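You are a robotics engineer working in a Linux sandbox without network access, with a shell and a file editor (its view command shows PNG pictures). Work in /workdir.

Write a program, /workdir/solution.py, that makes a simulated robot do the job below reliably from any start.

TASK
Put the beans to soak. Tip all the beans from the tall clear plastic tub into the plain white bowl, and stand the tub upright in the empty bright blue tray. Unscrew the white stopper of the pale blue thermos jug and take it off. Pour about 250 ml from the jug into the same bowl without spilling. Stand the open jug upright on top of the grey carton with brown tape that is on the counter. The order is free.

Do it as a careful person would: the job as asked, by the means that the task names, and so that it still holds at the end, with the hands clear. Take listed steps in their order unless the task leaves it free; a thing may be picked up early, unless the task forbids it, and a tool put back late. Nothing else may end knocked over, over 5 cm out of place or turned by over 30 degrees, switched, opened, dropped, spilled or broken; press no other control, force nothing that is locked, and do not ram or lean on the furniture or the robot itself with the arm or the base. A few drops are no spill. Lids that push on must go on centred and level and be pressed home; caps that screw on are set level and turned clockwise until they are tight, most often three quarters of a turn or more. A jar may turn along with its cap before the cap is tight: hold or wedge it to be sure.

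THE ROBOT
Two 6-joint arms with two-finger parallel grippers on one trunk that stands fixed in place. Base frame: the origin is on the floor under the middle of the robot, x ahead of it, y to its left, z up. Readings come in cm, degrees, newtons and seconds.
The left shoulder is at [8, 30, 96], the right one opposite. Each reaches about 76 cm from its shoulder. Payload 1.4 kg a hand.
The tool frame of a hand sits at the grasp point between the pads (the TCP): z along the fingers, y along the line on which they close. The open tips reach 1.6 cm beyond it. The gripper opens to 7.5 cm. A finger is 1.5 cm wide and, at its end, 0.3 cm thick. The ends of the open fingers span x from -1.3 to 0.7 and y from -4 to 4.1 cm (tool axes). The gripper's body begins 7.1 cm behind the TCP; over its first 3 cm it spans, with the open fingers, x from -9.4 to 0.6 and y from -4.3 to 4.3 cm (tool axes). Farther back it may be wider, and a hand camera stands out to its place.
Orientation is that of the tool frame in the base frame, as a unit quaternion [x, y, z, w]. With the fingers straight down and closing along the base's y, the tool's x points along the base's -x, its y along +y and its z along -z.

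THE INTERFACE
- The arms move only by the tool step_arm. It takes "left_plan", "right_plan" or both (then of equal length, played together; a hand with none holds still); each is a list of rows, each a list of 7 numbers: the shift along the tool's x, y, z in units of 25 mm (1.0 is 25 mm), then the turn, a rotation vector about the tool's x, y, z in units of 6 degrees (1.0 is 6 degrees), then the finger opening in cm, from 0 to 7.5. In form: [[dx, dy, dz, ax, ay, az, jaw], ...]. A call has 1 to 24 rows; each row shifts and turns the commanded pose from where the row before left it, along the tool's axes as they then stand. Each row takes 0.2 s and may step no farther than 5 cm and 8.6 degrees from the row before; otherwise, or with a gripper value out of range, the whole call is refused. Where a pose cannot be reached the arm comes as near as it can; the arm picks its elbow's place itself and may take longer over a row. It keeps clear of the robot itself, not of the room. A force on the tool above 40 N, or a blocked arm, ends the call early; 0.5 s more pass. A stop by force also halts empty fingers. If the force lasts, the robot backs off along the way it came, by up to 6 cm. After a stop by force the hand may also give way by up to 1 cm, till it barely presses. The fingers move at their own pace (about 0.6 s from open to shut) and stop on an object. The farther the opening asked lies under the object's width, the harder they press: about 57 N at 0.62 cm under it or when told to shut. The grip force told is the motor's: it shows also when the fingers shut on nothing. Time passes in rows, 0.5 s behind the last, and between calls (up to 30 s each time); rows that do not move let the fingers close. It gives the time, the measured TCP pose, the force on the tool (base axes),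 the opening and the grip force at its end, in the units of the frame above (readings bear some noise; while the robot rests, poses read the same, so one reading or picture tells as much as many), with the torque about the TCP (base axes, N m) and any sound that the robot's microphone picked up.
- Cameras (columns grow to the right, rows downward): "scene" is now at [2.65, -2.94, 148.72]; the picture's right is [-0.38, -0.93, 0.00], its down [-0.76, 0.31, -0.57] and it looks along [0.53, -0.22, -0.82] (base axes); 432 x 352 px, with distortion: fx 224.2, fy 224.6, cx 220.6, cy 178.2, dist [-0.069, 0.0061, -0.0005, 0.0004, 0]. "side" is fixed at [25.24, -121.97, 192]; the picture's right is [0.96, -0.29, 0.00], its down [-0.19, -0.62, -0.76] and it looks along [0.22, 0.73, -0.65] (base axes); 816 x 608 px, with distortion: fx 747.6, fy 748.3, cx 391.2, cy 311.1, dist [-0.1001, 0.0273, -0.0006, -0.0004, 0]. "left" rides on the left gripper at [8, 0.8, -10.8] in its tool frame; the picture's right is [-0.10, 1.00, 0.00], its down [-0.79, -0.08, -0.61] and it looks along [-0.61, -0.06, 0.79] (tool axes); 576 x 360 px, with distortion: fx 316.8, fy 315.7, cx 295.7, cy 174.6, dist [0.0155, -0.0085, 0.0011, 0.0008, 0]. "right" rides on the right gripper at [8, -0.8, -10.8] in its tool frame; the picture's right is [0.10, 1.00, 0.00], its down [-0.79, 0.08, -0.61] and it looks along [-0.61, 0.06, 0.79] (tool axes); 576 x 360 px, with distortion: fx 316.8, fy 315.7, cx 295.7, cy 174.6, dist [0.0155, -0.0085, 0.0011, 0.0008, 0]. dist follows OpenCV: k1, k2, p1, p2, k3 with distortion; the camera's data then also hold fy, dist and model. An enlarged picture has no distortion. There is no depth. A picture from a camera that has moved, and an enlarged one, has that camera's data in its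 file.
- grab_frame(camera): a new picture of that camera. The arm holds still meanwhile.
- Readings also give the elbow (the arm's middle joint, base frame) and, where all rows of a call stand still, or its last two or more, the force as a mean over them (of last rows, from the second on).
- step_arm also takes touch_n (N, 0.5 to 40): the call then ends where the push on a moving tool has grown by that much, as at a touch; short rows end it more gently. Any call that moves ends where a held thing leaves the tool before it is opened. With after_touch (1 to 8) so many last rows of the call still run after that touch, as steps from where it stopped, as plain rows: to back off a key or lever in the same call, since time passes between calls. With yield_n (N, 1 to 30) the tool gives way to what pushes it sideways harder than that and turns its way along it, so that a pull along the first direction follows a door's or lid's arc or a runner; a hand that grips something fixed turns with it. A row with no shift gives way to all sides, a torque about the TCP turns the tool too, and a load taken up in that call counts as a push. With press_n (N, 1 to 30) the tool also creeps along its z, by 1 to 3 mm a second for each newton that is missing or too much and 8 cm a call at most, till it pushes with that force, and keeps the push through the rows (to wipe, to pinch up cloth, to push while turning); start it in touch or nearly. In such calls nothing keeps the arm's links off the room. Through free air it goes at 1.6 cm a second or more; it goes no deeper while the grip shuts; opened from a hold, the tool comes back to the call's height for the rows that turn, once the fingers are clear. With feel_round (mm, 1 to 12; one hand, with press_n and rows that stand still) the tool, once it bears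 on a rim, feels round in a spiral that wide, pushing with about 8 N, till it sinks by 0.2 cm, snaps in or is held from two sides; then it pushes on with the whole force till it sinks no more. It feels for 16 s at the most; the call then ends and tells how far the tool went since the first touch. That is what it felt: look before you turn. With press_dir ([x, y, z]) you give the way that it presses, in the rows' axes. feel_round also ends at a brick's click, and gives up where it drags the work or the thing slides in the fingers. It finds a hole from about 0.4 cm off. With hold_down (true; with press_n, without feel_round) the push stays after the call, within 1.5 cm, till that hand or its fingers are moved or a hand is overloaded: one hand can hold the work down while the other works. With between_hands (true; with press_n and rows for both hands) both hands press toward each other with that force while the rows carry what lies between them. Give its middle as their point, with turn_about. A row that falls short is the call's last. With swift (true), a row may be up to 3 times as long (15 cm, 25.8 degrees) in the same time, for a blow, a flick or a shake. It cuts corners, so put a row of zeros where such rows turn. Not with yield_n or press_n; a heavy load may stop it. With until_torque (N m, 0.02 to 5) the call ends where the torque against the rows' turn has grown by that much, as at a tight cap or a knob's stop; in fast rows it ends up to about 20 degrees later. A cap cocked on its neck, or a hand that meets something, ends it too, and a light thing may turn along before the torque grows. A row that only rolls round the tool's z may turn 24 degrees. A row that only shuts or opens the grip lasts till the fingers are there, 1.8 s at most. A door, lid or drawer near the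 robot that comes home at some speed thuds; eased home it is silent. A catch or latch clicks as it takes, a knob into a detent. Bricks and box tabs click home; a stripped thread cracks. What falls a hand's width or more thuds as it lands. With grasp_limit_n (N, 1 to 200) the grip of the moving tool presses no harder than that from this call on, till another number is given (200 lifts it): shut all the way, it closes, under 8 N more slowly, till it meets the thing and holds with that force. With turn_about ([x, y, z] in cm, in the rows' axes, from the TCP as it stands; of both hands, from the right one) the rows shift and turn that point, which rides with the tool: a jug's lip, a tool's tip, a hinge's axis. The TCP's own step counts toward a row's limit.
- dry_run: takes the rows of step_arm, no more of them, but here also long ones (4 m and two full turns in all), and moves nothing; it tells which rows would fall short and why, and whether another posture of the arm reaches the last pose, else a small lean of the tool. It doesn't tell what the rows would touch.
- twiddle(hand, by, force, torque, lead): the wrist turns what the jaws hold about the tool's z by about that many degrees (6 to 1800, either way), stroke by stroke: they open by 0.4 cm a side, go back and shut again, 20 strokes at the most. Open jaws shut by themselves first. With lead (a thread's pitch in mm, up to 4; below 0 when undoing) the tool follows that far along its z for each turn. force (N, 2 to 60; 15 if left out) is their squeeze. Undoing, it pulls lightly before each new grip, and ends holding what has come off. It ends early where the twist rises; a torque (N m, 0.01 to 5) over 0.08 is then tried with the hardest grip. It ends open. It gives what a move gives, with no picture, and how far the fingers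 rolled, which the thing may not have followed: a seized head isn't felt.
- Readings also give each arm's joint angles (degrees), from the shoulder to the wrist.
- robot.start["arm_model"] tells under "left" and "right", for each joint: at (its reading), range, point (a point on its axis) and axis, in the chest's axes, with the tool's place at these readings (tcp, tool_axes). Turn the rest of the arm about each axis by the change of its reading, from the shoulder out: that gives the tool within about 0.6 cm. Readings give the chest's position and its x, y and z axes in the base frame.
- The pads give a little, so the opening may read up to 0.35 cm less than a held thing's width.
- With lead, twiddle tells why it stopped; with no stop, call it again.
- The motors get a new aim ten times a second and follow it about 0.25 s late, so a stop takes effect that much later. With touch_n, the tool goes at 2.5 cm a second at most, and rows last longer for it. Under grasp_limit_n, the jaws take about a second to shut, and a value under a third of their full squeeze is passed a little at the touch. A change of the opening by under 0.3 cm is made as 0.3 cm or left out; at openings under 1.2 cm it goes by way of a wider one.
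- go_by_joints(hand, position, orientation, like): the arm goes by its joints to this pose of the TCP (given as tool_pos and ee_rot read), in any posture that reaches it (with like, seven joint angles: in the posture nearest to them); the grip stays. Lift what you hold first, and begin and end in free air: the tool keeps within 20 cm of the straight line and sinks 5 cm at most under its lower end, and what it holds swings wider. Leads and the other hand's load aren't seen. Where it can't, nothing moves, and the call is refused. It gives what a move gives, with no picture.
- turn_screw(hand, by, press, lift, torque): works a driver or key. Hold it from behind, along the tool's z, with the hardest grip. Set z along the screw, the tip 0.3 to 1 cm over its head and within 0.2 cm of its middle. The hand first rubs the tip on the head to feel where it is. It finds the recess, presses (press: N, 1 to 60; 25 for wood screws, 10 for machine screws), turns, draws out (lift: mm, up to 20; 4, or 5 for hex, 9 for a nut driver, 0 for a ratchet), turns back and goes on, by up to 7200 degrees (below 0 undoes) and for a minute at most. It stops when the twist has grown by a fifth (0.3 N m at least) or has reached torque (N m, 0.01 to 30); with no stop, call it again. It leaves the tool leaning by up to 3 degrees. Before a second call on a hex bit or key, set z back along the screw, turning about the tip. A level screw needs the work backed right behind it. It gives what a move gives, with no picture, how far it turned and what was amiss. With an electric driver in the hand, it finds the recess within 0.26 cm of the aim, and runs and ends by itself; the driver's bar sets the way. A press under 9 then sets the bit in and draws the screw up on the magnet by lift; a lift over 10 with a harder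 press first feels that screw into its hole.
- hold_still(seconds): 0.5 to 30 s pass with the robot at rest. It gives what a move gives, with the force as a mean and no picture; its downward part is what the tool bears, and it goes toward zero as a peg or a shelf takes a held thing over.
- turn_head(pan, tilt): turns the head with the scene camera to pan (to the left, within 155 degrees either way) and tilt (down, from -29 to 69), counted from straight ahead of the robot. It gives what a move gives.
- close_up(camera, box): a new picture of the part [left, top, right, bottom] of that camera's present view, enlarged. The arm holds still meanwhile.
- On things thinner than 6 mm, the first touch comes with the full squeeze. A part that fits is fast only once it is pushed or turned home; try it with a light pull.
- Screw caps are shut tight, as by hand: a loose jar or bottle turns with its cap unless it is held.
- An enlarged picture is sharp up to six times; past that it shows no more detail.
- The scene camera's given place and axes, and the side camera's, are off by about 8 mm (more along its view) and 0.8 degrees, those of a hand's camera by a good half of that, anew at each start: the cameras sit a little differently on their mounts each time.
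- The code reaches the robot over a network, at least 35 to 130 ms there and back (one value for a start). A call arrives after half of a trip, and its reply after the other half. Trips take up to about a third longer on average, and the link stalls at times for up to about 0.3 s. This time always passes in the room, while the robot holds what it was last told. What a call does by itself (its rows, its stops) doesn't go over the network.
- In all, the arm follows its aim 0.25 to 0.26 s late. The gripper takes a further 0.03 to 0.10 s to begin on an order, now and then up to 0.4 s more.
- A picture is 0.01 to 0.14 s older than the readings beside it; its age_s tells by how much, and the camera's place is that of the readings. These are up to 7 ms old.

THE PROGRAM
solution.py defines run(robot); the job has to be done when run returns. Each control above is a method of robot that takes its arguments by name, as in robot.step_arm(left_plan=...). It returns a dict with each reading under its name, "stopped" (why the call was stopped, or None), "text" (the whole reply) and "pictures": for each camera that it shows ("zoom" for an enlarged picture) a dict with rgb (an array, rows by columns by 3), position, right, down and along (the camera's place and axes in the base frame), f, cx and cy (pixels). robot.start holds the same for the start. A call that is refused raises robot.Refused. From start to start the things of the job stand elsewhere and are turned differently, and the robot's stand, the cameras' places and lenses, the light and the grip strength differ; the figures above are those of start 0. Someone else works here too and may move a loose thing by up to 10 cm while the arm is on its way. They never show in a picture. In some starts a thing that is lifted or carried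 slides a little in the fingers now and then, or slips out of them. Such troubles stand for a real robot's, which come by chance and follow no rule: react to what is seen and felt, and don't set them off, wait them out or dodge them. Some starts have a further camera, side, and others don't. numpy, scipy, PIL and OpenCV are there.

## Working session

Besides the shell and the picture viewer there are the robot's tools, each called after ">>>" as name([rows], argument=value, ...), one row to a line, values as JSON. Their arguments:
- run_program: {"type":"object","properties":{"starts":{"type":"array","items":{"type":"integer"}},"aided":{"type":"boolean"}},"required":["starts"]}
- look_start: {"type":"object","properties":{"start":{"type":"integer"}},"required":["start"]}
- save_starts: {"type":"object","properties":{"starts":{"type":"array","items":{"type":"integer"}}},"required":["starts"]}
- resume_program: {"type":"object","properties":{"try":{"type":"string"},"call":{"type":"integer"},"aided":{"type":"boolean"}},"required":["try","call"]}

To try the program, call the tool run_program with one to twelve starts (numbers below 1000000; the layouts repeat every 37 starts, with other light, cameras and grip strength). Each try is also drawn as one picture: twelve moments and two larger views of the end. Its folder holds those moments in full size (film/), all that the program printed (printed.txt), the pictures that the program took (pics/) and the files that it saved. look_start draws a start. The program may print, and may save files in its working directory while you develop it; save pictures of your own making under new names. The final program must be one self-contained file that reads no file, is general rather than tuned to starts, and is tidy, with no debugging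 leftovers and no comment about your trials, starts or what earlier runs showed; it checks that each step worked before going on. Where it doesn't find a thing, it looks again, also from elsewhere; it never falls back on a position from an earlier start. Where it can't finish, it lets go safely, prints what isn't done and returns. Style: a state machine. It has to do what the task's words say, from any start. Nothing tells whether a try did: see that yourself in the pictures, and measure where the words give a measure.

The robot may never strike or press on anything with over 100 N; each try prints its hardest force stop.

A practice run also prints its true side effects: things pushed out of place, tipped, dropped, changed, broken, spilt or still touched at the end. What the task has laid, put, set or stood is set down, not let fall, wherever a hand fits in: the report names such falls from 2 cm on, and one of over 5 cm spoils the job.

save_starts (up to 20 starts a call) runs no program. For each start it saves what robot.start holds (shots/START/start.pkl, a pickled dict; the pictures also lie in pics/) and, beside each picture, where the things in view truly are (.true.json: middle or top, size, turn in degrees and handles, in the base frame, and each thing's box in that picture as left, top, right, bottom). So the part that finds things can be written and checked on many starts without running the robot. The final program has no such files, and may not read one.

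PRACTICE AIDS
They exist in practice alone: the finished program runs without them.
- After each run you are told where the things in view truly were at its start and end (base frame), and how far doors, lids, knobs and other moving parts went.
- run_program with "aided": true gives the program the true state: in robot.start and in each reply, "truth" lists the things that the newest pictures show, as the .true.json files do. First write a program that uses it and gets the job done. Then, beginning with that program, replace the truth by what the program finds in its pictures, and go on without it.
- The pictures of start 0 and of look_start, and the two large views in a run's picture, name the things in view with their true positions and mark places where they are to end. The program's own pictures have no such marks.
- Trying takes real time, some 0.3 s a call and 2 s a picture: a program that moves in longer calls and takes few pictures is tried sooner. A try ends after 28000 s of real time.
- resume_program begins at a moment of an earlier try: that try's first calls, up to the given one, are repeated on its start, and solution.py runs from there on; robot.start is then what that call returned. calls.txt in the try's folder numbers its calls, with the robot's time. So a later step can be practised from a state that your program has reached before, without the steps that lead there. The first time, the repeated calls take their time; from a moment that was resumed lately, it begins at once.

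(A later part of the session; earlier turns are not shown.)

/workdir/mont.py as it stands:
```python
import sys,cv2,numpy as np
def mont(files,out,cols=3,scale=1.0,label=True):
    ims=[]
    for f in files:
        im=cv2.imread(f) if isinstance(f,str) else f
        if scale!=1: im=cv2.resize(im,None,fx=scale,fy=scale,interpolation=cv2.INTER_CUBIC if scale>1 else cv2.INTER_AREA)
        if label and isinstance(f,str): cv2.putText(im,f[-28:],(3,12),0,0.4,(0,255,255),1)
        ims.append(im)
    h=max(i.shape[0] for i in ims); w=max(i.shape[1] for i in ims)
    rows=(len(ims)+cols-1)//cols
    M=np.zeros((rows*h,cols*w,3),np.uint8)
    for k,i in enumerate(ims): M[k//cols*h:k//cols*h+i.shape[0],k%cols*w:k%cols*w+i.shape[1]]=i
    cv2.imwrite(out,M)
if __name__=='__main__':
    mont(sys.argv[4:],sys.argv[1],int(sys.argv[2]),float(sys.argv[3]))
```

```bash
cd /workdir/runs/003_start0; ls -R . | head -70; cat calls.txt; cut -c1-700 printed.txt | head -90
```

```text
.:
calls.txt
film
film.png
pics
printed.txt
solution.py

./film:
00_0s.png
01_0s.png
02_0s.png
03_6s.png
04_6s.png
05_6s.png
06_6s.png
07_6s.png
08_6s.png
09_8s.png
10_8s.png
11_8s.png

./pics:
000_left.json
000_left.png
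000_right.json
000_right.png
000_scene.json
000_scene.png
000_side.json
000_side.png
001_zoom.json
001_zoom.png
002_zoom.json
002_zoom.png
003_zoom.json
003_zoom.png
004_zoom.json
004_zoom.png
005_zoom.json
005_zoom.png
006_zoom.json
006_zoom.png
007_zoom.json
007_zoom.png
008_zoom.json
008_zoom.png
014_left.json
014_left.png
016_side.json
016_side.png
017_left.json
017_left.png
1 0.1 s close_up
2 0.2 s close_up
3 0.3 s close_up
4 0.4 s close_up
5 0.6 s close_up
6 0.7 s close_up
7 0.8 s close_up
8 0.9 s close_up
9 2.9 s step_arm
10 4.5 s hold_still
11 4.6 s dry_run
12 6.0 s turn_head
13 6.2 s grab_frame
14 7.8 s go_by_joints
15 7.9 s grab_frame
16 8.0 s grab_frame
/workdir/runs/003_start0 3.13.15 (main, Aug  5 2026, 12:25:43) [GCC 15.3.0] ['Refused', '__class__', '__delattr__', '__dict__', '__dir__', '__doc__', '__eq__', '__firstlineno__', '__format__', '__ge__', '__getattr__', '__getattribute__', '__getstate__', '__gt__', '__hash__', '__init__', '__init_subclass__', '__le__', '__lt__', '__module__', '__ne__', '__new__', '__reduce__', '__reduce_ex__', '__repr__', '__setattr__', '__sizeof__', '__static_attributes__', '__str__', '__subclasshook__', '__weakref__', '_answer', '_n', 'start']
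[{'name': 'bean tub', 'centre': [39.2, -58.2, 90.5], 'size': [7.6, 7.4, 11.0], 'yaw': 23.0, 'tilt': 0, 'foot_top_z': [85.0, 96.0]}, {'name': 'noodle bowl', 'centre': [48.4, -33.1, 89.2], 'size': [19.0, 18.7, 8.5], 'yaw': -16.0, 'tilt': 0, 'foot_top_z': [85.0, 93.5]}, {'name': 'blue tray', 'top': [86.9, -23.8, 85.3], 'size': [17.9, 25.0], 'yaw': 86.0}, {'name': 'thermos jug', 'centre': [45.4, 3.0, 97.1], 'size': [19.0, 13.0, 24.2], 'yaw': 108.0, 'tilt': 0, 'foot_top_z': [85.0, 109.2], 'handles': [[42.9, 11.0, 96.8]]}, {'name': 'spare straw carton', 'centre': [67.1, 8.0, 89.5], 'size': [26.0, 16.0, 9.0], 'yaw': -101.0, 'tilt': 0, 'foot_top_z': [85.0, 94.0]}, {'name': 'bag drawer', 'centre': [5
{'stopped': None, '3.60 times; it has an f, cx and cy of its own': ''} ['zoom']
TEXT 3.60 times; it has an f, cx and cy of its own
{'position': array([  2.65,  -2.94, 148.72]), 'right': array([-0.375, -0.927,  0.   ]), 'down': array([-0.7585,  0.3068, -0.5749]), 'along': array([ 0.533 , -0.2156, -0.8182]), 'f': 807.9, 'cx': 475.3, 'cy': 195.6, 'age_s': 0.03} (349, 432, 3)
{'position': array([  2.65,  -2.94, 148.72]), 'right': array([-0.375, -0.927,  0.   ]), 'down': array([-0.7585,  0.3068, -0.5749]), 'along': array([ 0.533 , -0.2156, -0.8182]), 'f': 1381.7, 'cx': -474.1, 'cy': 369.2, 'age_s': 0.04} (349, 432, 3)
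{'position': array([  2.65,  -2.94, 148.72]), 'right': array([-0.375, -0.927,  0.   ]), 'down': array([-0.7585,  0.3068, -0.5749]), 'along': array([ 0.533 , -0.2156, -0.8182]), 'f': 197.2, 'cx': 220.8, 'cy': 176.6, 'age_s': 0.039} (349, 432, 3)
{'position': array([  25.24, -121.97,  192.  ]), 'right': array([ 0.9557, -0.2945,  0.    ]), 'down': array([-0.1916, -0.6219, -0.7593]), 'along': array([ 0.2236,  0.7256, -0.6507]), 'f': 3113.5, 'cx': 726.5, 'cy': 464.1, 'age_s': 0.026} (606, 816, 3)
{'stopped': None, 't': 2.9, 'left_tool_pos': [39.27, 30.29, 100.97], 'left_ee_rot': [0.0, 1.0, 0.004, -0.002], 'left_wrist_force': [3.0, -0.7, 1.2], 'left_wrist_torque': [0.04, 0.05, 0.01], 'left_opening': 7.5, 'left_finger_force': 0.0, 'left_joint angles': [-0.3, 24.7, 0.0, 67.6, 87.9, 90.4, -0.3], 'left_elbow': [19.0, 30.1, 120.0], 'left hand out of reach, approached as far as the arm can': 'row 6 (row 6: joint 4 at its end (1 is at the shoulder); short by 2.8 cm and 0.0 degrees)', 'right_tool_pos': [24.12, -59.96, 101.06], 'right_ee_rot': [0.003, 1.0, -0.001, -0.003], 'right_wrist_force': [-1.1, 2.3, -2.0], 'right_wrist_torque': [0.02, -0.01, -0.03], 'right_opening': 7.5, 'right_finger_fo
TEXT t: 2.9
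left_tool_pos: [39.27, 30.29, 100.97]
left_ee_rot: [0.0, 1.0, 0.004, -0.002]
left_wrist_force: [3.0, -0.7, 1.2]
left_wrist_torque: [0.04, 0.05, 0.01]
left_opening: 7.5
left_finger_force: 0.0
left_joint angles: [-0.3, 24.7, 0.0, 67.6, 87.9, 90.4, -0.3]
left_elbow: [19.0, 30.1, 120.0]
left hand out of reach, approached as far as the arm can: row 6 (row 6: joint 4 at its end (1 is at the shoulder); short by 2.8 cm and 0.0 degrees)
right_tool_pos: [24.12, -59.96, 101.06]
right_ee_rot: [0.003, 1.0, -0.001, -0.003]
right_wrist_force: [-1.1, 2.3, -2.0]
right_wrist_torque: [0.02, -0.01, -0.03]
right_opening: 7.5
right_finger_force: 0.1
right_joint angles: [-53.0, 24.2, 0.0, 68.2, 87.8, 90.3, -52.7]
right_elbow: [13.7, -40.22, 120.1]
right hand out of reach, approached as far as the arm can: row 6 (row 6: joint 4 at its end (1 is at the shoulder); short by 2.4 cm and 0.0 degrees)
left joints allow a turn about the tool's z of: [120.0, -120.0]
right joints allow a turn about the tool's z of: [10.0, -60.0]
chest position: [0.0, -0.03, 96.01]
chest axes: [[1.0, 0.0, 0.0], [0.0, 1.0, 0.0], [0.0, 0.0, 1.0]]
head pan, tilt: [-22.0, 54.9]
{'stopped': None, 't': 4.5, 'left_tool_pos': [39.3, 30.31, 100.95], 'left_ee_rot': [0.0, 1.0, 0.004, -0.001], 'left_wrist_force': [0.1, 0.3, 0.1], 'left_mean force': [0.27, 0.19, 0.13], 'left_wrist_torque': [0.0, 0.01, -0.02], 'left_opening': 7.5, 'left_finger_force': 0.0, 'left_joint angles': [-0.3, 24.7, 0.0, 67.6, 87.8, 90.4, -0.3], 'left_elbow': [19.0, 30.1, 120.0], 'right_tool_pos': [24.12, -59.96, 101.06], 'right_ee_rot': [0.003, 1.0, -0.001, -0.003], 'right_wrist_force': [-1.7, 1.6, -1.1], 'right_mean force': [-0.83, 1.59, -1.75], 'right_wrist_torque': [0.0, -0.04, 0.0], 'right_opening': 7.5, 'right_finger_force': 0.0, 'right_joint angles': [-53.0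, 24.2, 0.0, 68.1, 87.8, 90.3, -52.7],
TEXT t: 4.5
left_tool_pos: [39.3, 30.31, 100.95]
left_ee_rot: [0.0, 1.0, 0.004, -0.001]
left_wrist_force: [0.1, 0.3, 0.1]
left_mean force: [0.27, 0.19, 0.13]
left_wrist_torque: [0.0, 0.01, -0.02]
left_opening: 7.5
left_finger_force: 0.0
left_joint angles: [-0.3, 24.7, 0.0, 67.6, 87.8, 90.4, -0.3]
left_elbow: [19.0, 30.1, 120.0]
right_tool_pos: [24.12, -59.96, 101.06]
right_ee_rot: [0.003, 1.0, -0.001, -0.003]
right_wrist_force: [-1.7, 1.6, -1.1]
right_mean force: [-0.83, 1.59, -1.75]
right_wrist_torque: [0.0, -0.04, 0.0]
right_opening: 7.5
right_finger_force: 0.0
right_joint angles: [-53.0, 24.2, 0.0, 68.1, 87.8, 90.3, -52.7]
right_elbow: [13.7, -40.22, 120.1]
chest position: [0.0, -0.03, 96.01]
chest axes: [[1.0, 0.0, 0.0], [0.0, 1.0, 0.0], [0.0, 0.0, 1.0]]
head pan, tilt: [-22.0, 54.9]
{'stopped': None, 'left hand would fall short': 'row 1 (row 1: joint 4 at its end (1 is at the shoulder); short by 49.6 cm and 0.0 degrees; no clear posture reaches the last pose from here)'} []
TEXT left hand would fall short: row 1 (row 1: joint 4 at its end (1 is at the shoulder); short by 49.6 cm and 0.0 degrees; no clear posture reaches the last pose from here)
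{'stopped': None, 't': 6.0, 'left_tool_pos': [39.3, 30.3, 100.95], 'left_ee_rot': [0.0, 1.0, 0.004, -0.001], 'left_wrist_force': [0.4, 0.2, -0.7], 'left_wrist_torque': [-0.01, -0.02, -0.04], 'left_opening': 7.5, 'left_finger_force': 0.0, 'left_joint angles': [-0.3, 24.7, 0.0, 67.6, 87.8, 90.4, -0.3], 'left_elbow': [19.0, 30.1, 120.0], 'right_tool_pos': [24.12, -59.96, 101.07], 'right_ee_rot': [0.003, 1.0, -0.001, -0.003], 'right_wrist_force': [-1.3, 1.1, -1.7], 'right_wrist_torque': [-0.04, -0.03, 0.0], 'right_opening': 7.5, 'right_finger_force': 0.0, 'right_joint angles': [-53.0, 24.2, 0.0, 68.1, 87.8, 90.3, -52.7], 'right_elbow': [13.7, -40.22, 120.1], 'chest position': [0.0, -0.03, 96.01]
TEXT t: 6.0
left_tool_pos: [39.3, 30.3, 100.95]
left_ee_rot: [0.0, 1.0, 0.004, -0.001]
left_wrist_force: [0.4, 0.2, -0.7]
left_wrist_torque: [-0.01, -0.02, -0.04]
left_opening: 7.5
left_finger_force: 0.0
left_joint angles: [-0.3, 24.7, 0.0, 67.6, 87.8, 90.4, -0.3]
left_elbow: [19.0, 30.1, 120.0]
right_tool_pos: [24.12, -59.96, 101.07]
right_ee_rot: [0.003, 1.0, -0.001, -0.003]
right_wrist_force: [-1.3, 1.1, -1.7]
right_wrist_torque: [-0.04, -0.03, 0.0]
right_opening: 7.5
right_finger_force: 0.0
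right_joint angles: [-53.0, 24.2, 0.0, 68.1, 87.8, 90.3, -52.7]
right_elbow: [13.7, -40.22, 120.1]
chest position: [0.0, -0.03, 96.01]
chest axes: [[1.0, 0.0, 0.0], [0.0, 1.0, 0.0], [0.0, 0.0, 1.0]]
head pan, tilt: [10.0, 50.0]
{'stopped': None, 'taken': ''} ['left']
TEXT taken
{'stopped': None, 't': 7.8, 'left_tool_pos': [40.13, 35.1, 115.26], 'left_ee_rot': [0.002, 0.706, 0.004, 0.708], 'left_wrist_force': [3.8, -1.7, 2.9], 'left_wrist_torque': [0.01, 0.01, 0.09], 'left_opening': 7.5, 'left_finger_force': 0.2, 'left_joint angles': [-15.9, -38.0, 0.0, 135.4, -7.5, 74.3, -0.5], 'left_elbow': [-7.69, 26.12, 116.81], 'right_tool_pos': [24.13, -59.97, 101.08], 'right_ee_rot': [0.003, 1.0, -0.001, -0.003], 'right_wrist_force': [-0.7, 0.4, -2.7], 'right_wrist_torque': [-0.01, -0.01, -0.02], 'right_opening': 7.5, 'right_finger_force': 0.1, 'right_joint angles': [-53.0, 24.2, 0.0, 68.1, 87.8, 90.3, -52.7], 'right_elbow': [13.7, -40.22, 120.1], 'chest position': [0.0, -0.0
TEXT t: 7.8
left_tool_pos: [40.13, 35.1, 115.26]
left_ee_rot: [0.002, 0.706, 0.004, 0.708]
left_wrist_force: [3.8, -1.7, 2.9]
left_wrist_torque: [0.01, 0.01, 0.09]
left_opening: 7.5
left_finger_force: 0.2
left_joint angles: [-15.9, -38.0, 0.0, 135.4, -7.5, 74.3, -0.5]
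```

```bash
cd /workdir; P=runs/003_start0/pics; python3 mont.py pics/m1.png 2 1 $P/004_zoom.png $P/005_zoom.png $P/006_zoom.png $P/007_zoom.png;  python3 mont.py pics/m2.png 3 1 $P/001_zoom.png $P/002_zoom.png $P/014_left.png $P/017_left.png $P/016_side.png $P/008_zoom.png
```

```text
(no output)
```

View /workdir/pics/m1.png

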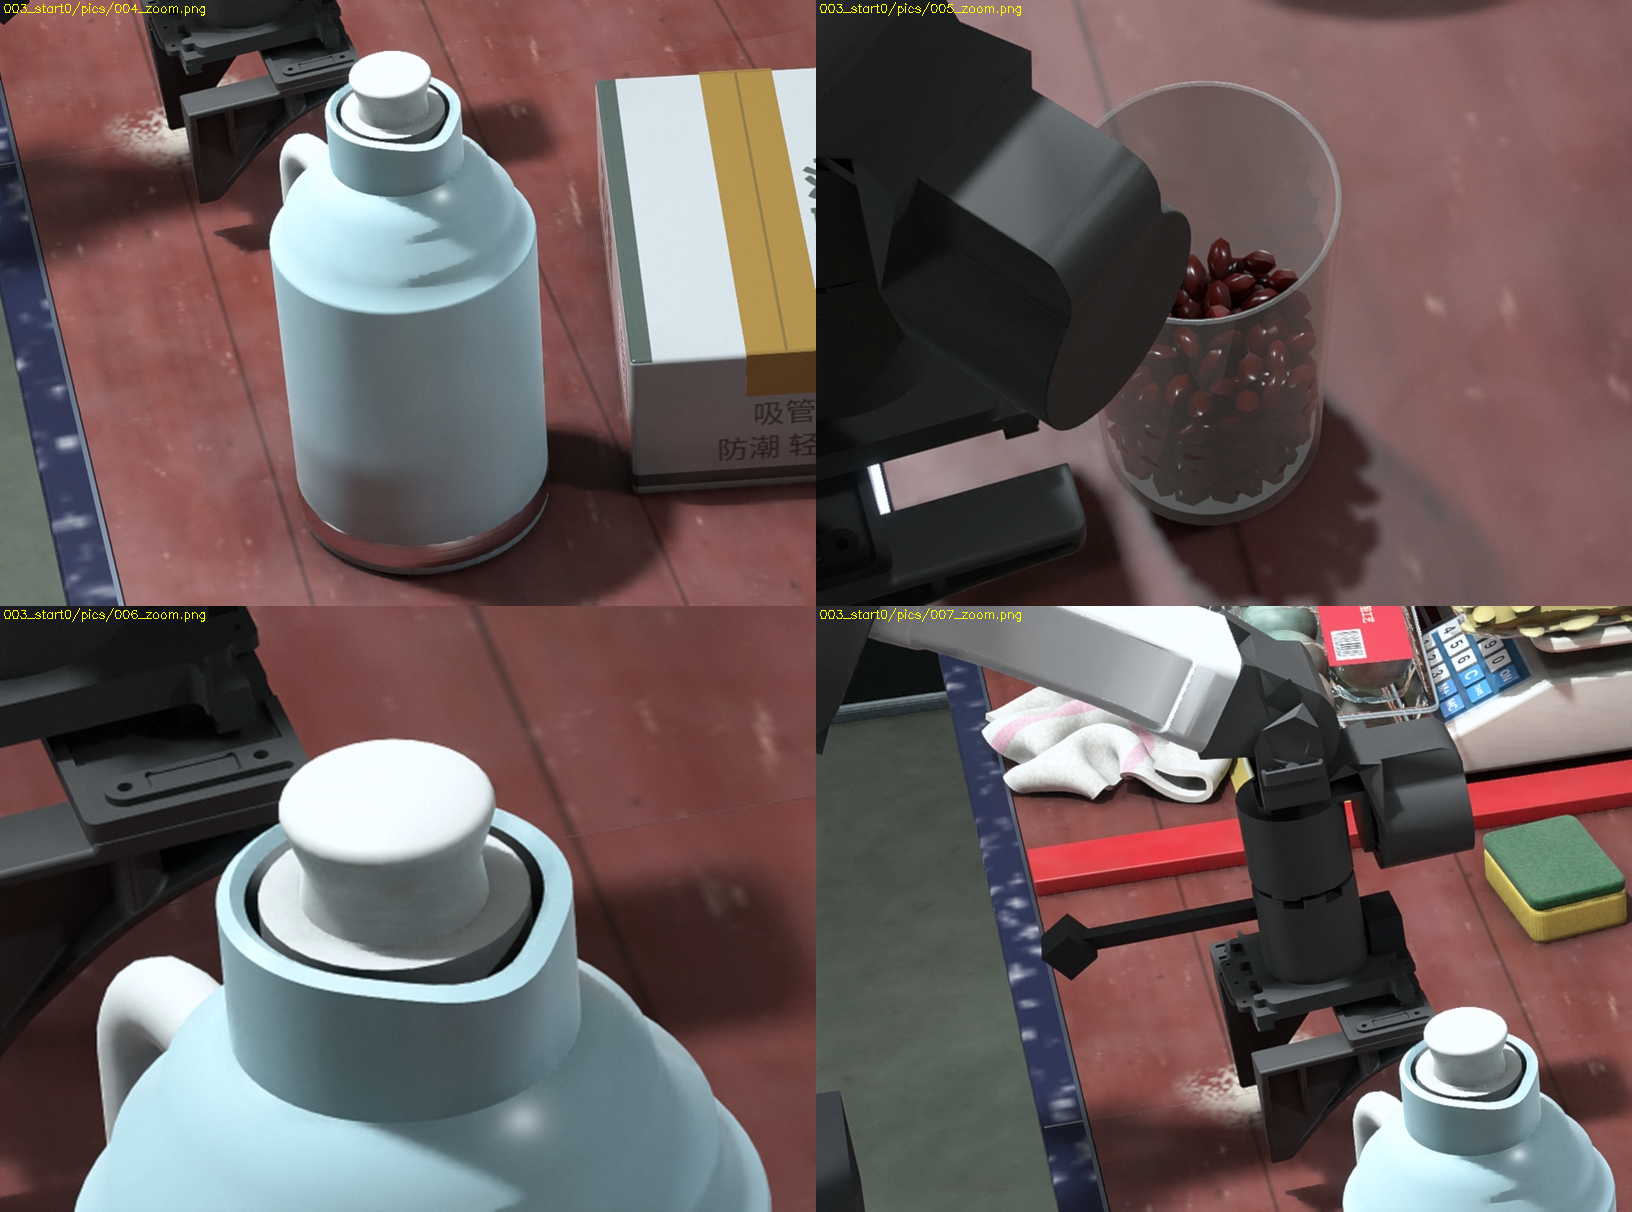

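View /workdir/pics/m2.png

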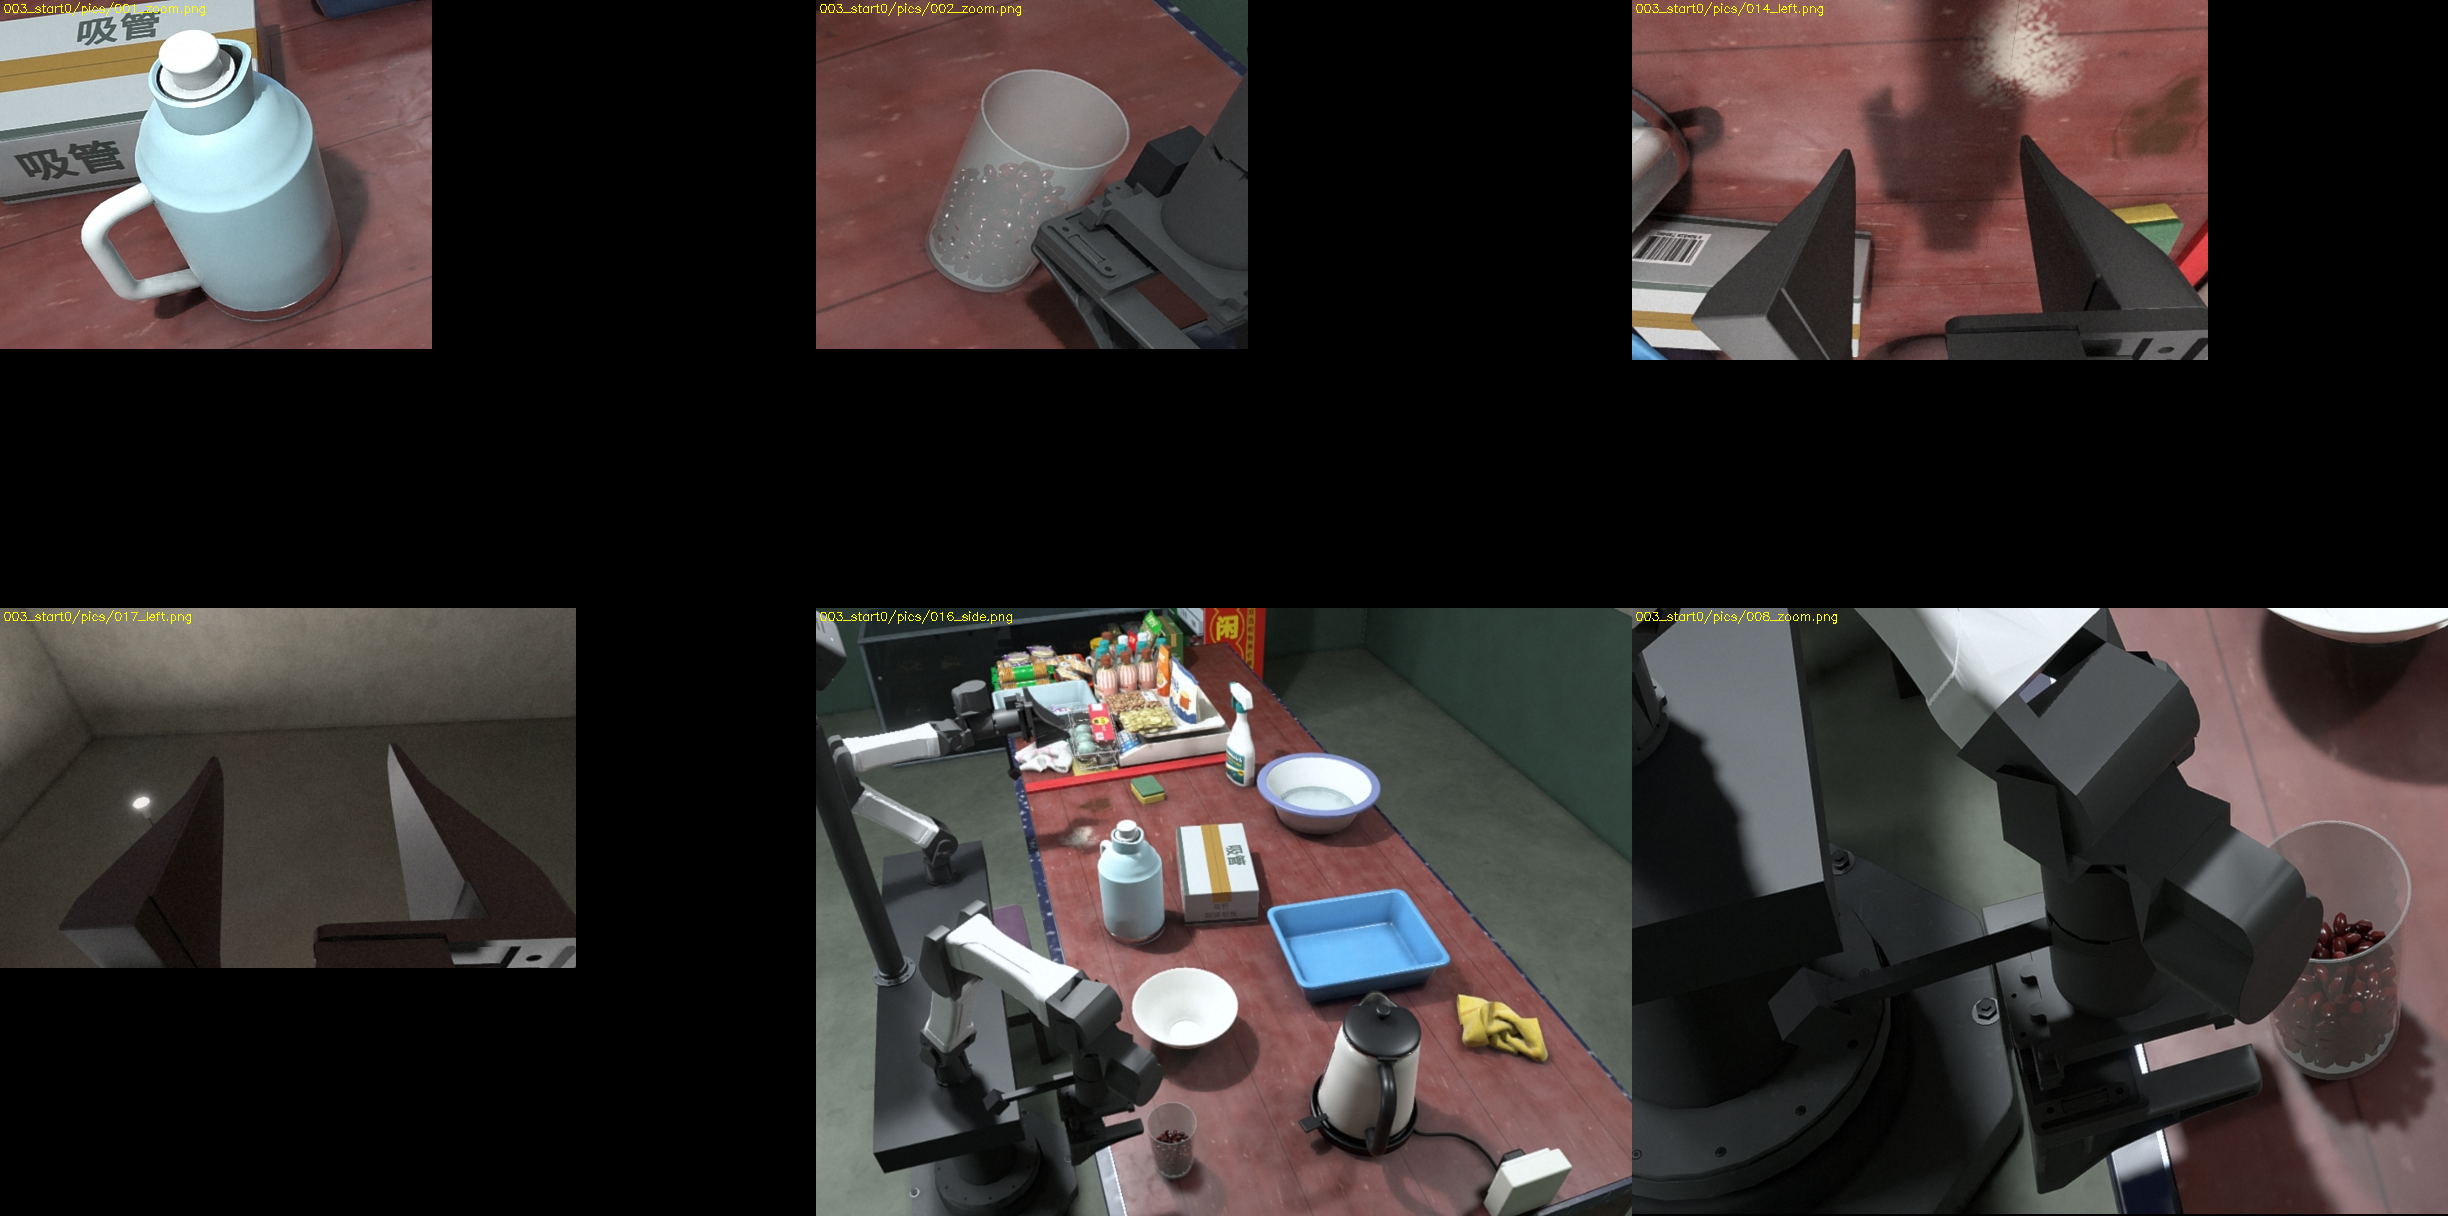

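```bash
mkdir -p /workdir/src; cd /workdir; cat > src/kin.py <<'E'
import math
import numpy as np
import cv2
from scipy.spatial.transform import Rotation

UP = np.array([0.0, 0.0, 1.0])

def unit(v):
    v = np.asarray(v, float)
    return v / np.linalg.norm(v)

def heading(deg):
    return np.array([math.cos(math.radians(deg)), math.sin(math.radians(deg)), 0.0])

def bearing(v):
    return math.degrees(math.atan2(v[1], v[0]))

def wrap(deg):
    return (deg + 180.0) % 360.0 - 180.0

def turn(axis, deg):
    return cv2.Rodrigues(unit(axis) * math.radians(deg))[0]

def rotvec(R):
    return np.degrees(Rotation.from_matrix(R).as_rotvec())

def from_rotvec(v):
    return cv2.Rodrigues(np.radians(np.asarray(v, float)))[0]

def aim(yaw, pitch, roll=0.0):
    """Tool axes for fingers that point along yaw, pitch degrees downward, camera underneath."""
    z = heading(yaw) * math.cos(math.radians(pitch)) - UP * math.sin(math.radians(pitch))
    y = heading(yaw + 90)
    return np.column_stack([np.cross(y, z), y, z]) @ turn(UP, roll)

SIDE = {"left": 1.0, "right": -1.0}
UPPER, FORE, FORE_BEND, WRIST, HAND, CRANK = 26.4, 25.22, 13.76, 7.42, 16.6, 4.45
LIMITS = np.array([[-148, 173], [-88, 118], [2, 175], [-88, 88], [2, 178], [-118, 118]], float)

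def arm_root(hand):
    return np.array([6.0, 30.0 * SIDE[hand], 96.0])

def solve_arm(hand, p, R):
    """Joint angles and the places of shoulder, elbow, wrist and hand root; None out of reach."""
    s = SIDE[hand]
    root = arm_root(hand)
    hub = p - HAND * R[:, 2] - CRANK * R[:, 0]
    yaw = bearing(hub - root)
    out, across = heading(yaw), heading(yaw + 90)
    z = R[:, 2]
    swing = math.degrees(math.asin(np.clip(z @ across, -1, 1)))
    pitch = math.atan2(z @ out, z[2]) % (2 * math.pi)
    if pitch > 1.5 * math.pi:
        pitch -= 2 * math.pi
    link = out * math.sin(pitch) + UP * math.cos(pitch)
    wrist = hub - WRIST * link
    shoulder = root + 2.0 * out
    a, b = (wrist - shoulder) @ out, wrist[2] - shoulder[2]
    c = (a * a + b * b - UPPER ** 2 - FORE ** 2) / (2 * UPPER * FORE)
    if abs(c) > 1:
        return None
    bend = math.acos(c)
    lean = math.atan2(a, b) - math.atan2(FORE * math.sin(bend), UPPER + FORE * c)
    elbow = shoulder + UPPER * (out * math.sin(lean) + UP * math.cos(lean))
    x0 = np.cross(across, link)
    roll = math.degrees(math.atan2(np.cross(x0, R[:, 0]) @ z, x0 @ R[:, 0]))
    q2, q3 = math.degrees(lean), math.degrees(bend) + FORE_BEND
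    q = np.array([-s * yaw, q2, q3, wrap(math.degrees(pitch) - q2 - q3), 90 + s * swing, -s * roll])
    return q, np.array([shoulder, elbow, wrist, hub])

def slack(hand, p, R):
    """Degrees left to the nearest joint limit or to the straight elbow; negative out of reach."""
    found = solve_arm(hand, p, R)
    if found is None:
        return -99.0
    q = found[0]
    return float(min((q - LIMITS[:, 0]).min(), (LIMITS[:, 1] - q).min(), q[2] - FORE_BEND - 8))
E
cat > t1.py <<'E'
import sys; sys.path.insert(0,'src')
from kin import *
import pickle
for i in range(0,37,4):
    s=pickle.load(open(f'shots/{i}/start.pkl','rb'))
    for h in ('left','right'):
        R=Rotation.from_quat(s[h+'_ee_rot']).as_matrix()
        print(np.round(solve_arm(h,np.array(s[h+'_tool_pos']),R)[0]-np.delete(s[h+'_joint angles'],2),1))
print(solve_arm('left',np.array([40.13, 35.1, 115.26]),Rotation.from_quat([0.002, 0.706, 0.004, 0.708]).as_matrix()),[-15.9, -38.0, 0.0, 135.4, -7.5, 74.3, -0.5])
# stopper yaw ranges
for pitch in (0,15,30,45,55,65,75,80):
    row=[]
    for d in (25,30,35,40,45,50,55,60,65,70):
        p=np.array([6+d,-30,110.6])
        ok=[y for y in range(-180,180,2) if slack('right',p,aim(y,pitch))>3]
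        row.append(f"{len(ok)*2:4d}")
    print(pitch,row)
E
python3 t1.py
```

```text
[-0.1  0.1 -0.2  0.  -0.  -0.1]
[ 0.1  0.  -0.1 -0.   0.1  0.1]
[ 0.   0.1 -0.3  0.1  0.  -0. ]
[ 0.1 -0.  -0.  -0.1  0.   0.2]
[ 0.  -0.  -0.  -0.1  0.   0. ]
[ 0.   0.1 -0.1 -0.   0.   0.2]
[ 0.   0.1 -0.  -0.   0.1  0. ]
[ 0.   0.1 -0.1 -0.  -0.   0.1]
[ 0.1  0.1 -0.1 -0.   0.  -0.1]
[-0.   0.2 -0.2  0.1 -0.   0. ]
[-0.   0.2 -0.3  0.1 -0.   0.1]
[ 0.   0.1 -0.2  0.   0.   0.1]
[ 0.   0.1 -0.1  0.   0.1  0. ]
[-0.   0.1 -0.1 -0.1  0.  -0. ]
[ 0.1  0.2 -0.1 -0.1 -0.   0.1]
[ 0.   0.2 -0.2  0.1 -0.1 -0.1]
[ 0.   0.1 -0.1  0.   0.1 -0. ]
[ 0.1  0.1 -0.1  0.1  0.1  0.1]
[ 0.1  0.1 -0.2  0.1 -0.   0. ]
[ 0.1  0.1 -0.1  0.   0.1  0.1]
(array([-15.97693358, -38.0125333 , 135.30490127,  -7.46153782,
        74.18452288,  -0.43990638]), array([[  7.92274517,  30.55050069,  96.        ],
       [ -7.70726308,  26.07547694, 116.799928  ],
       [ 16.38424464,  32.97311048, 119.6407567 ],
       [ 23.51759813,  35.01545913, 119.66266475]])) [-15.9, -38.0, 0.0, 135.4, -7.5, 74.3, -0.5]
0 ['  86', ' 102', ' 114', ' 122', ' 126', ' 130', ' 134', ' 138', ' 110', '  70']
15 [' 106', ' 122', ' 130', ' 134', ' 134', ' 134', ' 122', ' 102', '  70', '   0']
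30 [' 110', ' 122', ' 130', ' 130', ' 126', ' 118', '  90', '  50', '   0', '   0']
45 [' 106', ' 118', ' 118', ' 114', ' 106', '  74', '   0', '   0', '   0', '   0']
55 ['  98', ' 106', ' 102', '  94', '  70', '   0', '   0', '   0', '   0', '   0']
65 ['  66', '  70', '  58', '   0', '   0', '   0', '   0', '   0', '   0', '   0']
75 ['   0', '   0', '   0', '   0', '   0', '   0', '   0', '   0', '   0', '   0']
80 ['   0', '   0', '   0', '   0', '   0', '   0', '   0', '   0', '   0', '   0']
```

```bash
cd /workdir; cat > src/motion0.py <<'E'
def between(a, b, t):
    return a[0] + (b[0] - a[0]) * t, a[1] @ from_rotvec(rotvec(a[1].T @ b[1]) * t)

def line(a, b, cm=2.5, deg=6.0):
    n = max(1, math.ceil(max(np.linalg.norm(b[0] - a[0]) / cm, np.linalg.norm(rotvec(a[1].T @ b[1])) / deg)))
    return [between(a, b, (i + 1) / n) for i in range(n)]

class Arm:
    def __init__(self, robot, hand):
        self.robot, self.hand = robot, hand
        self.read(robot.start)
        self.cmd = self.pose
        self.jaw = 7.5
    def read(self, r):
        h = self.hand
        self.pose = (np.array(r[h + "_tool_pos"]), Rotation.from_quat(r[h + "_ee_rot"]).as_matrix())
        self.opening, self.force, self.torque = r[h + "_opening"], np.array(r[h + "_wrist_force"]), np.array(r[h + "_wrist_torque"])
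        self.grip = r[h + "_finger_force"]; self.q = r[h + "_joint angles"]; self.last = r
    def log(self, tag=''):
        print(f"[{self.last['t']:.1f}] {self.hand[0]} {tag} pos {np.round(self.pose[0],2)} dp {np.round(self.pose[0]-self.cmd[0],2)} dR {np.round(rotvec(self.pose[1]@self.cmd[1].T),1)} F {self.force} T {self.torque} op {self.opening} g {self.grip} q {np.delete(self.q,2)} stop {self.last['stopped']}",
              [(k,v) for k,v in self.last.items() if not (k.startswith('left_') or k.startswith('right_') or k.startswith('chest') or k in('t','stopped','text','pictures','truth','head pan, tilt','arm_model'))])
    def follow(self, poses, jaw=None, **kw):
        if jaw is not None: self.jaw = jaw
        for i in range(0, len(poses), 24):
            rows = []
            for p, R in poses[i:i + 24]:
                p0, R0 = self.cmd
                rows.append([*map(float, R0.T @ (p - p0) / 2.5), *map(float, rotvec(R0.T @ R) / 6.0), self.jaw])
                self.cmd = (p, R)
            r = self.robot.step_arm(**{self.hand + "_plan": rows}, **kw)
            self.read(r)
            if r["stopped"]:
                self.log('STOP')
                self.cmd = self.pose
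                break
        return r
    def to(self, p, R=None, cm=2.5, deg=6.0, **kw):
        r = self.follow(line(self.cmd, (np.array(p, float), self.cmd[1] if R is None else R), cm, deg), **kw)
        self.log('to')
        return r
    def by(self, d, **kw):
        return self.to(self.cmd[0] + np.array(d, float), **kw)
    def fingers(self, jaw, n=3, **kw):
        r = self.follow([self.cmd] * n, jaw, **kw); self.log('jaw'); return r
    def joints(self, p, R):
        r = self.robot.go_by_joints(hand=self.hand, position=list(map(float,p)), orientation=list(map(float,Rotation.from_matrix(R).as_quat())))
        self.read(r); self.cmd = (np.array(p, float), R); self.log('joints')

def truth(r):
    return {t['name']: t for t in r.get('truth', [])}

def zoom_on(robot, cam, pic, p, half):
    d = np.array(p, float) - pic['position']
    x, y, z = d @ pic['right'], d @ pic['down'], d @ pic['along']
    r2 = (x * x + y * y) / z / z; k = 1 + pic['dist'][0] * r2 + pic['dist'][1] * r2 * r2
    u, v, h = pic['cx'] + pic['f'] * x / z * k, pic['cy'] + pic['fy'] * y / z * k, pic['f'] * half / z
    H, W = pic['rgb'].shape[:2]
    return robot.close_up(camera=cam, box=[int(max(0, u - h)), int(max(0, v - h)), int(min(W, u + h)), int(min(H, v + h))])
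E
cat > e2.py <<'E'
def run(robot):
    L,R=Arm(robot,'left'),Arm(robot,'right')
    side=robot.start['pictures']['side']
    L.by([0,0,12]); R.by([0,0,12])
    for i in range(3): L.fingers(7.5)
    L.to([40,35,110],aim(0,30))
    L.to([40,35,105],aim(0,0))
    for i in range(2): L.fingers(7.5)
    L.by([5,0,0]);L.by([-5,0,0]);L.by([0,0,5]);L.by([0,0,-5]);L.by([0,0,-.3]);L.by([0,0,-.3]);L.by([0,0,.3]);L.by([0,0,.3]);L.by([0,0,.3])
    zoom_on(robot,'side',side,L.pose[0]-[8,0,0],15)
    R.to([32,-40,112],aim(0,40))
    R.to([30,-25,102],aim(45,0,-70))
    robot.grab_frame(camera='right')
    # right camera looks at the left gripper from the side
    R.to([30,-20,125],aim(60,10,0))
    R.to([28,10,124],aim(80,30,60))
    robot.grab_frame(camera='right')
    robot.grab_frame(camera='side')
    R.to([30,-30,124],aim(20,30,0))
    L.to([42,28,118],aim(-10,0,0))
    robot.turn_head(pan=45,tilt=40)
    sc=robot.grab_frame(camera='scene')['pictures']['scene']
    for roll in (0,90,-90):
        L.to([45,20,122],aim(-40,-10,roll))
        for j in (7.5,2,0):
            L.fingers(j,4)
            zoom_on(robot,'scene',sc,L.pose[0]-L.pose[1]@[2,0,7],13)
            if roll==0: robot.grab_frame(camera='left')
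E
cat src/kin.py src/motion0.py e2.py > solution.py
```

```text
(no output)
```

>>> run_program(starts=[0], aided=true)

```text
start 0: the program ran to its end; ended at 69 s after 55 calls; force stops 0; side effects: none; picture: runs/004_start0/film.png
truly, at the start (base frame, cm): bean tub middle [39.2, -58.2, 90.5], turned 23.0 degrees; noodle bowl middle [48.4, -33.1, 89.2], turned -16.0 degrees; blue tray top [86.9, -23.8, 85.3], turned 86.0 degrees; thermos jug middle [45.4, 3.0, 97.1], turned 108.0 degrees; spare straw carton middle [67.1, 8.0, 89.5], turned -101.0 degrees; bag drawer middle [50.7, 54.0, 70.5], slid to 0.0 (shut 0.0, open 33.0); sponge middle [62.0, 53.0, 86.6]; tool drawer middle [50.6, -53.8, 70.4], slid to 0.0 (shut 0.0, open 33.0); stock drawer middle [50.6, 2.7, 70.4], slid to 0.0 (shut 0.0, open 33.0); thermos stopper middle [46.3, 0.2, 109.3], turned 108.0 degrees; kettle switch middle [61.6, -60.2, 88.8], turned to 0.0 degrees (shut 0.0, open 14.0)
truly, at the end (base frame, cm): bean tub middle [39.2, -58.2, 90.5], turned 23.0 degrees; noodle bowl middle [48.4, -33.1, 89.2], turned -16.0 degrees; blue tray top [86.9, -23.8, 85.3], turned 86.0 degrees; thermos jug middle [45.4, 3.0, 97.1], turned 108.0 degrees; spare straw carton middle [67.1, 8.0, 89.5], turned -101.0 degrees; thermos stopper middle [46.3, 0.2, 109.3], turned 108.0 degrees
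truly, parts that move: bag drawer slides from 0 (shut) to 330 (open) mm: 0 at the start, 0 to 0 on the way, 0 at the end; tool drawer slides from 0 (shut) to 330 (open) mm: 0 at the start, 0 to 0 on the way, 0 at the end; stock drawer slides from 0 (shut) to 330 (open) mm: 0 at the start, 0 to 0 on the way, 0 at the end; kettle switch turns from 0 (shut) to 14 (open) degrees: 0 at the start, 0 to 0 on the way, 0 at the end; power key slides from 0 (shut) to 2 (open) mm: -0 at the start, -0 to -0 on the way, -0 at the end
.0])]
[50.8] l jaw pos [ 44.92  20.25 121.77] dp [-0.08  0.25 -0.23] dR [0.1 0.7 0.1] F [-3.6  0.2 -1.2] T [-0.01  0.03  0.05] op 0.0 g 43.4 q [ -2.8 -19.1 120.9 -24.5  48.2   9. ] stop None [("left joints allow a turn about the tool's z of", [120.0, -100.0])]
[54.8] l to pos [ 45.    20.07 122.24] dp [0.   0.07 0.24] dR [-0.3  0.2  0.1] F [ 0.1 -1.1  3.3] T [0.   0.08 0.02] op 0.0 g 44.0 q [  6.7 -23.6 132.7 -31.   57.4 -83.2] stop None [("left joints allow a turn about the tool's z of", [30.0, -190.0])]
[56.6] l jaw pos [ 44.98  19.99 122.21] dp [-0.02 -0.01  0.21] dR [-0.1 -0.   0. ] F [ 0.4 -0.1  0.4] T [-0.02  0.03  0.04] op 7.5 g 0.0 q [  6.9 -23.6 132.8 -31.2  57.5 -83.4] stop None [("left joints allow a turn about the tool's z of", [30.0, -190.0])]
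[58.5] l jaw pos [ 44.99  20.   122.2 ] dp [-0.01  0.    0.2 ] dR [-0.1 -0.   0. ] F [1. 0. 1.] T [ 0.01  0.05 -0.01] op 1.99 g 0.1 q [  6.9 -23.6 132.9 -31.2  57.5 -83.4] stop None [("left joints allow a turn about the tool's z of", [30.0, -190.0])]
[60.3] l jaw pos [ 44.98  19.97 122.19] dp [-0.02 -0.03  0.19] dR [-0.1 -0.   0. ] F [ 1.9 -0.5  1.4] T [ 0.02  0.02 -0.01] op 0.0 g 43.8 q [  6.9 -23.6 132.9 -31.2  57.5 -83.4] stop None [("left joints allow a turn about the tool's z of", [30.0, -190.0])]
[63.2] l to pos [ 44.91  20.14 122.41] dp [-0.09  0.14  0.41] dR [-109.2   91.6  -26.7] F [ 0.5 -1.7  1.4] T [-0.04  0.11  0.01] op 0.0 g 44.2 q [   5.5  -20.2  137.3  -40.7   56.  -117.4] stop None [('left hand out of reach, approached as far as the arm can', 'row 1 (row 1: joint 6 at its end (1 is at the shoulder); short by 0.1 cm and 6.0 degrees)'), ("left joints allow a turn about the tool's z of", [0.0, -230.0])]
[65.2] l jaw pos [ 44.94  20.12 122.28] dp [-0.06  0.12  0.28] dR [-109.1   91.4  -26.9] F [ 0.2 -0.9  0.7] T [-0.04  0.    0.01] op 7.5 g 0.1 q [   5.5  -19.9  137.6  -41.3   56.  -117.4] stop None [("left joints allow a turn about the tool's z of", [0.0, -230.0])]
[67.1] l jaw pos [ 44.95  20.13 122.26] dp [-0.05  0.13  0.26] dR [-109.1   91.4  -26.9] F [-0.3 -0.9  0.3] T [-0.09 -0.04  0.02] op 1.99 g 0.1 q [   5.5  -20.   137.6  -41.3   56.  -117.4] stop None [("left joints allow a turn about the tool's z of", [0.0, -230.0])]
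[69.3] l jaw pos [ 44.97  20.16 122.16] dp [-0.03  0.16  0.16] dR [-109.2   91.6  -26.7] F [ 0.  -1.4 -0.4] T [-0.05 -0.02  0.01] op 0.0 g 43.8 q [   5.5  -20.   137.6  -41.1   56.  -117.4] stop None [("left joints allow a turn about the tool's z of", [0.0, -230.0])]
```

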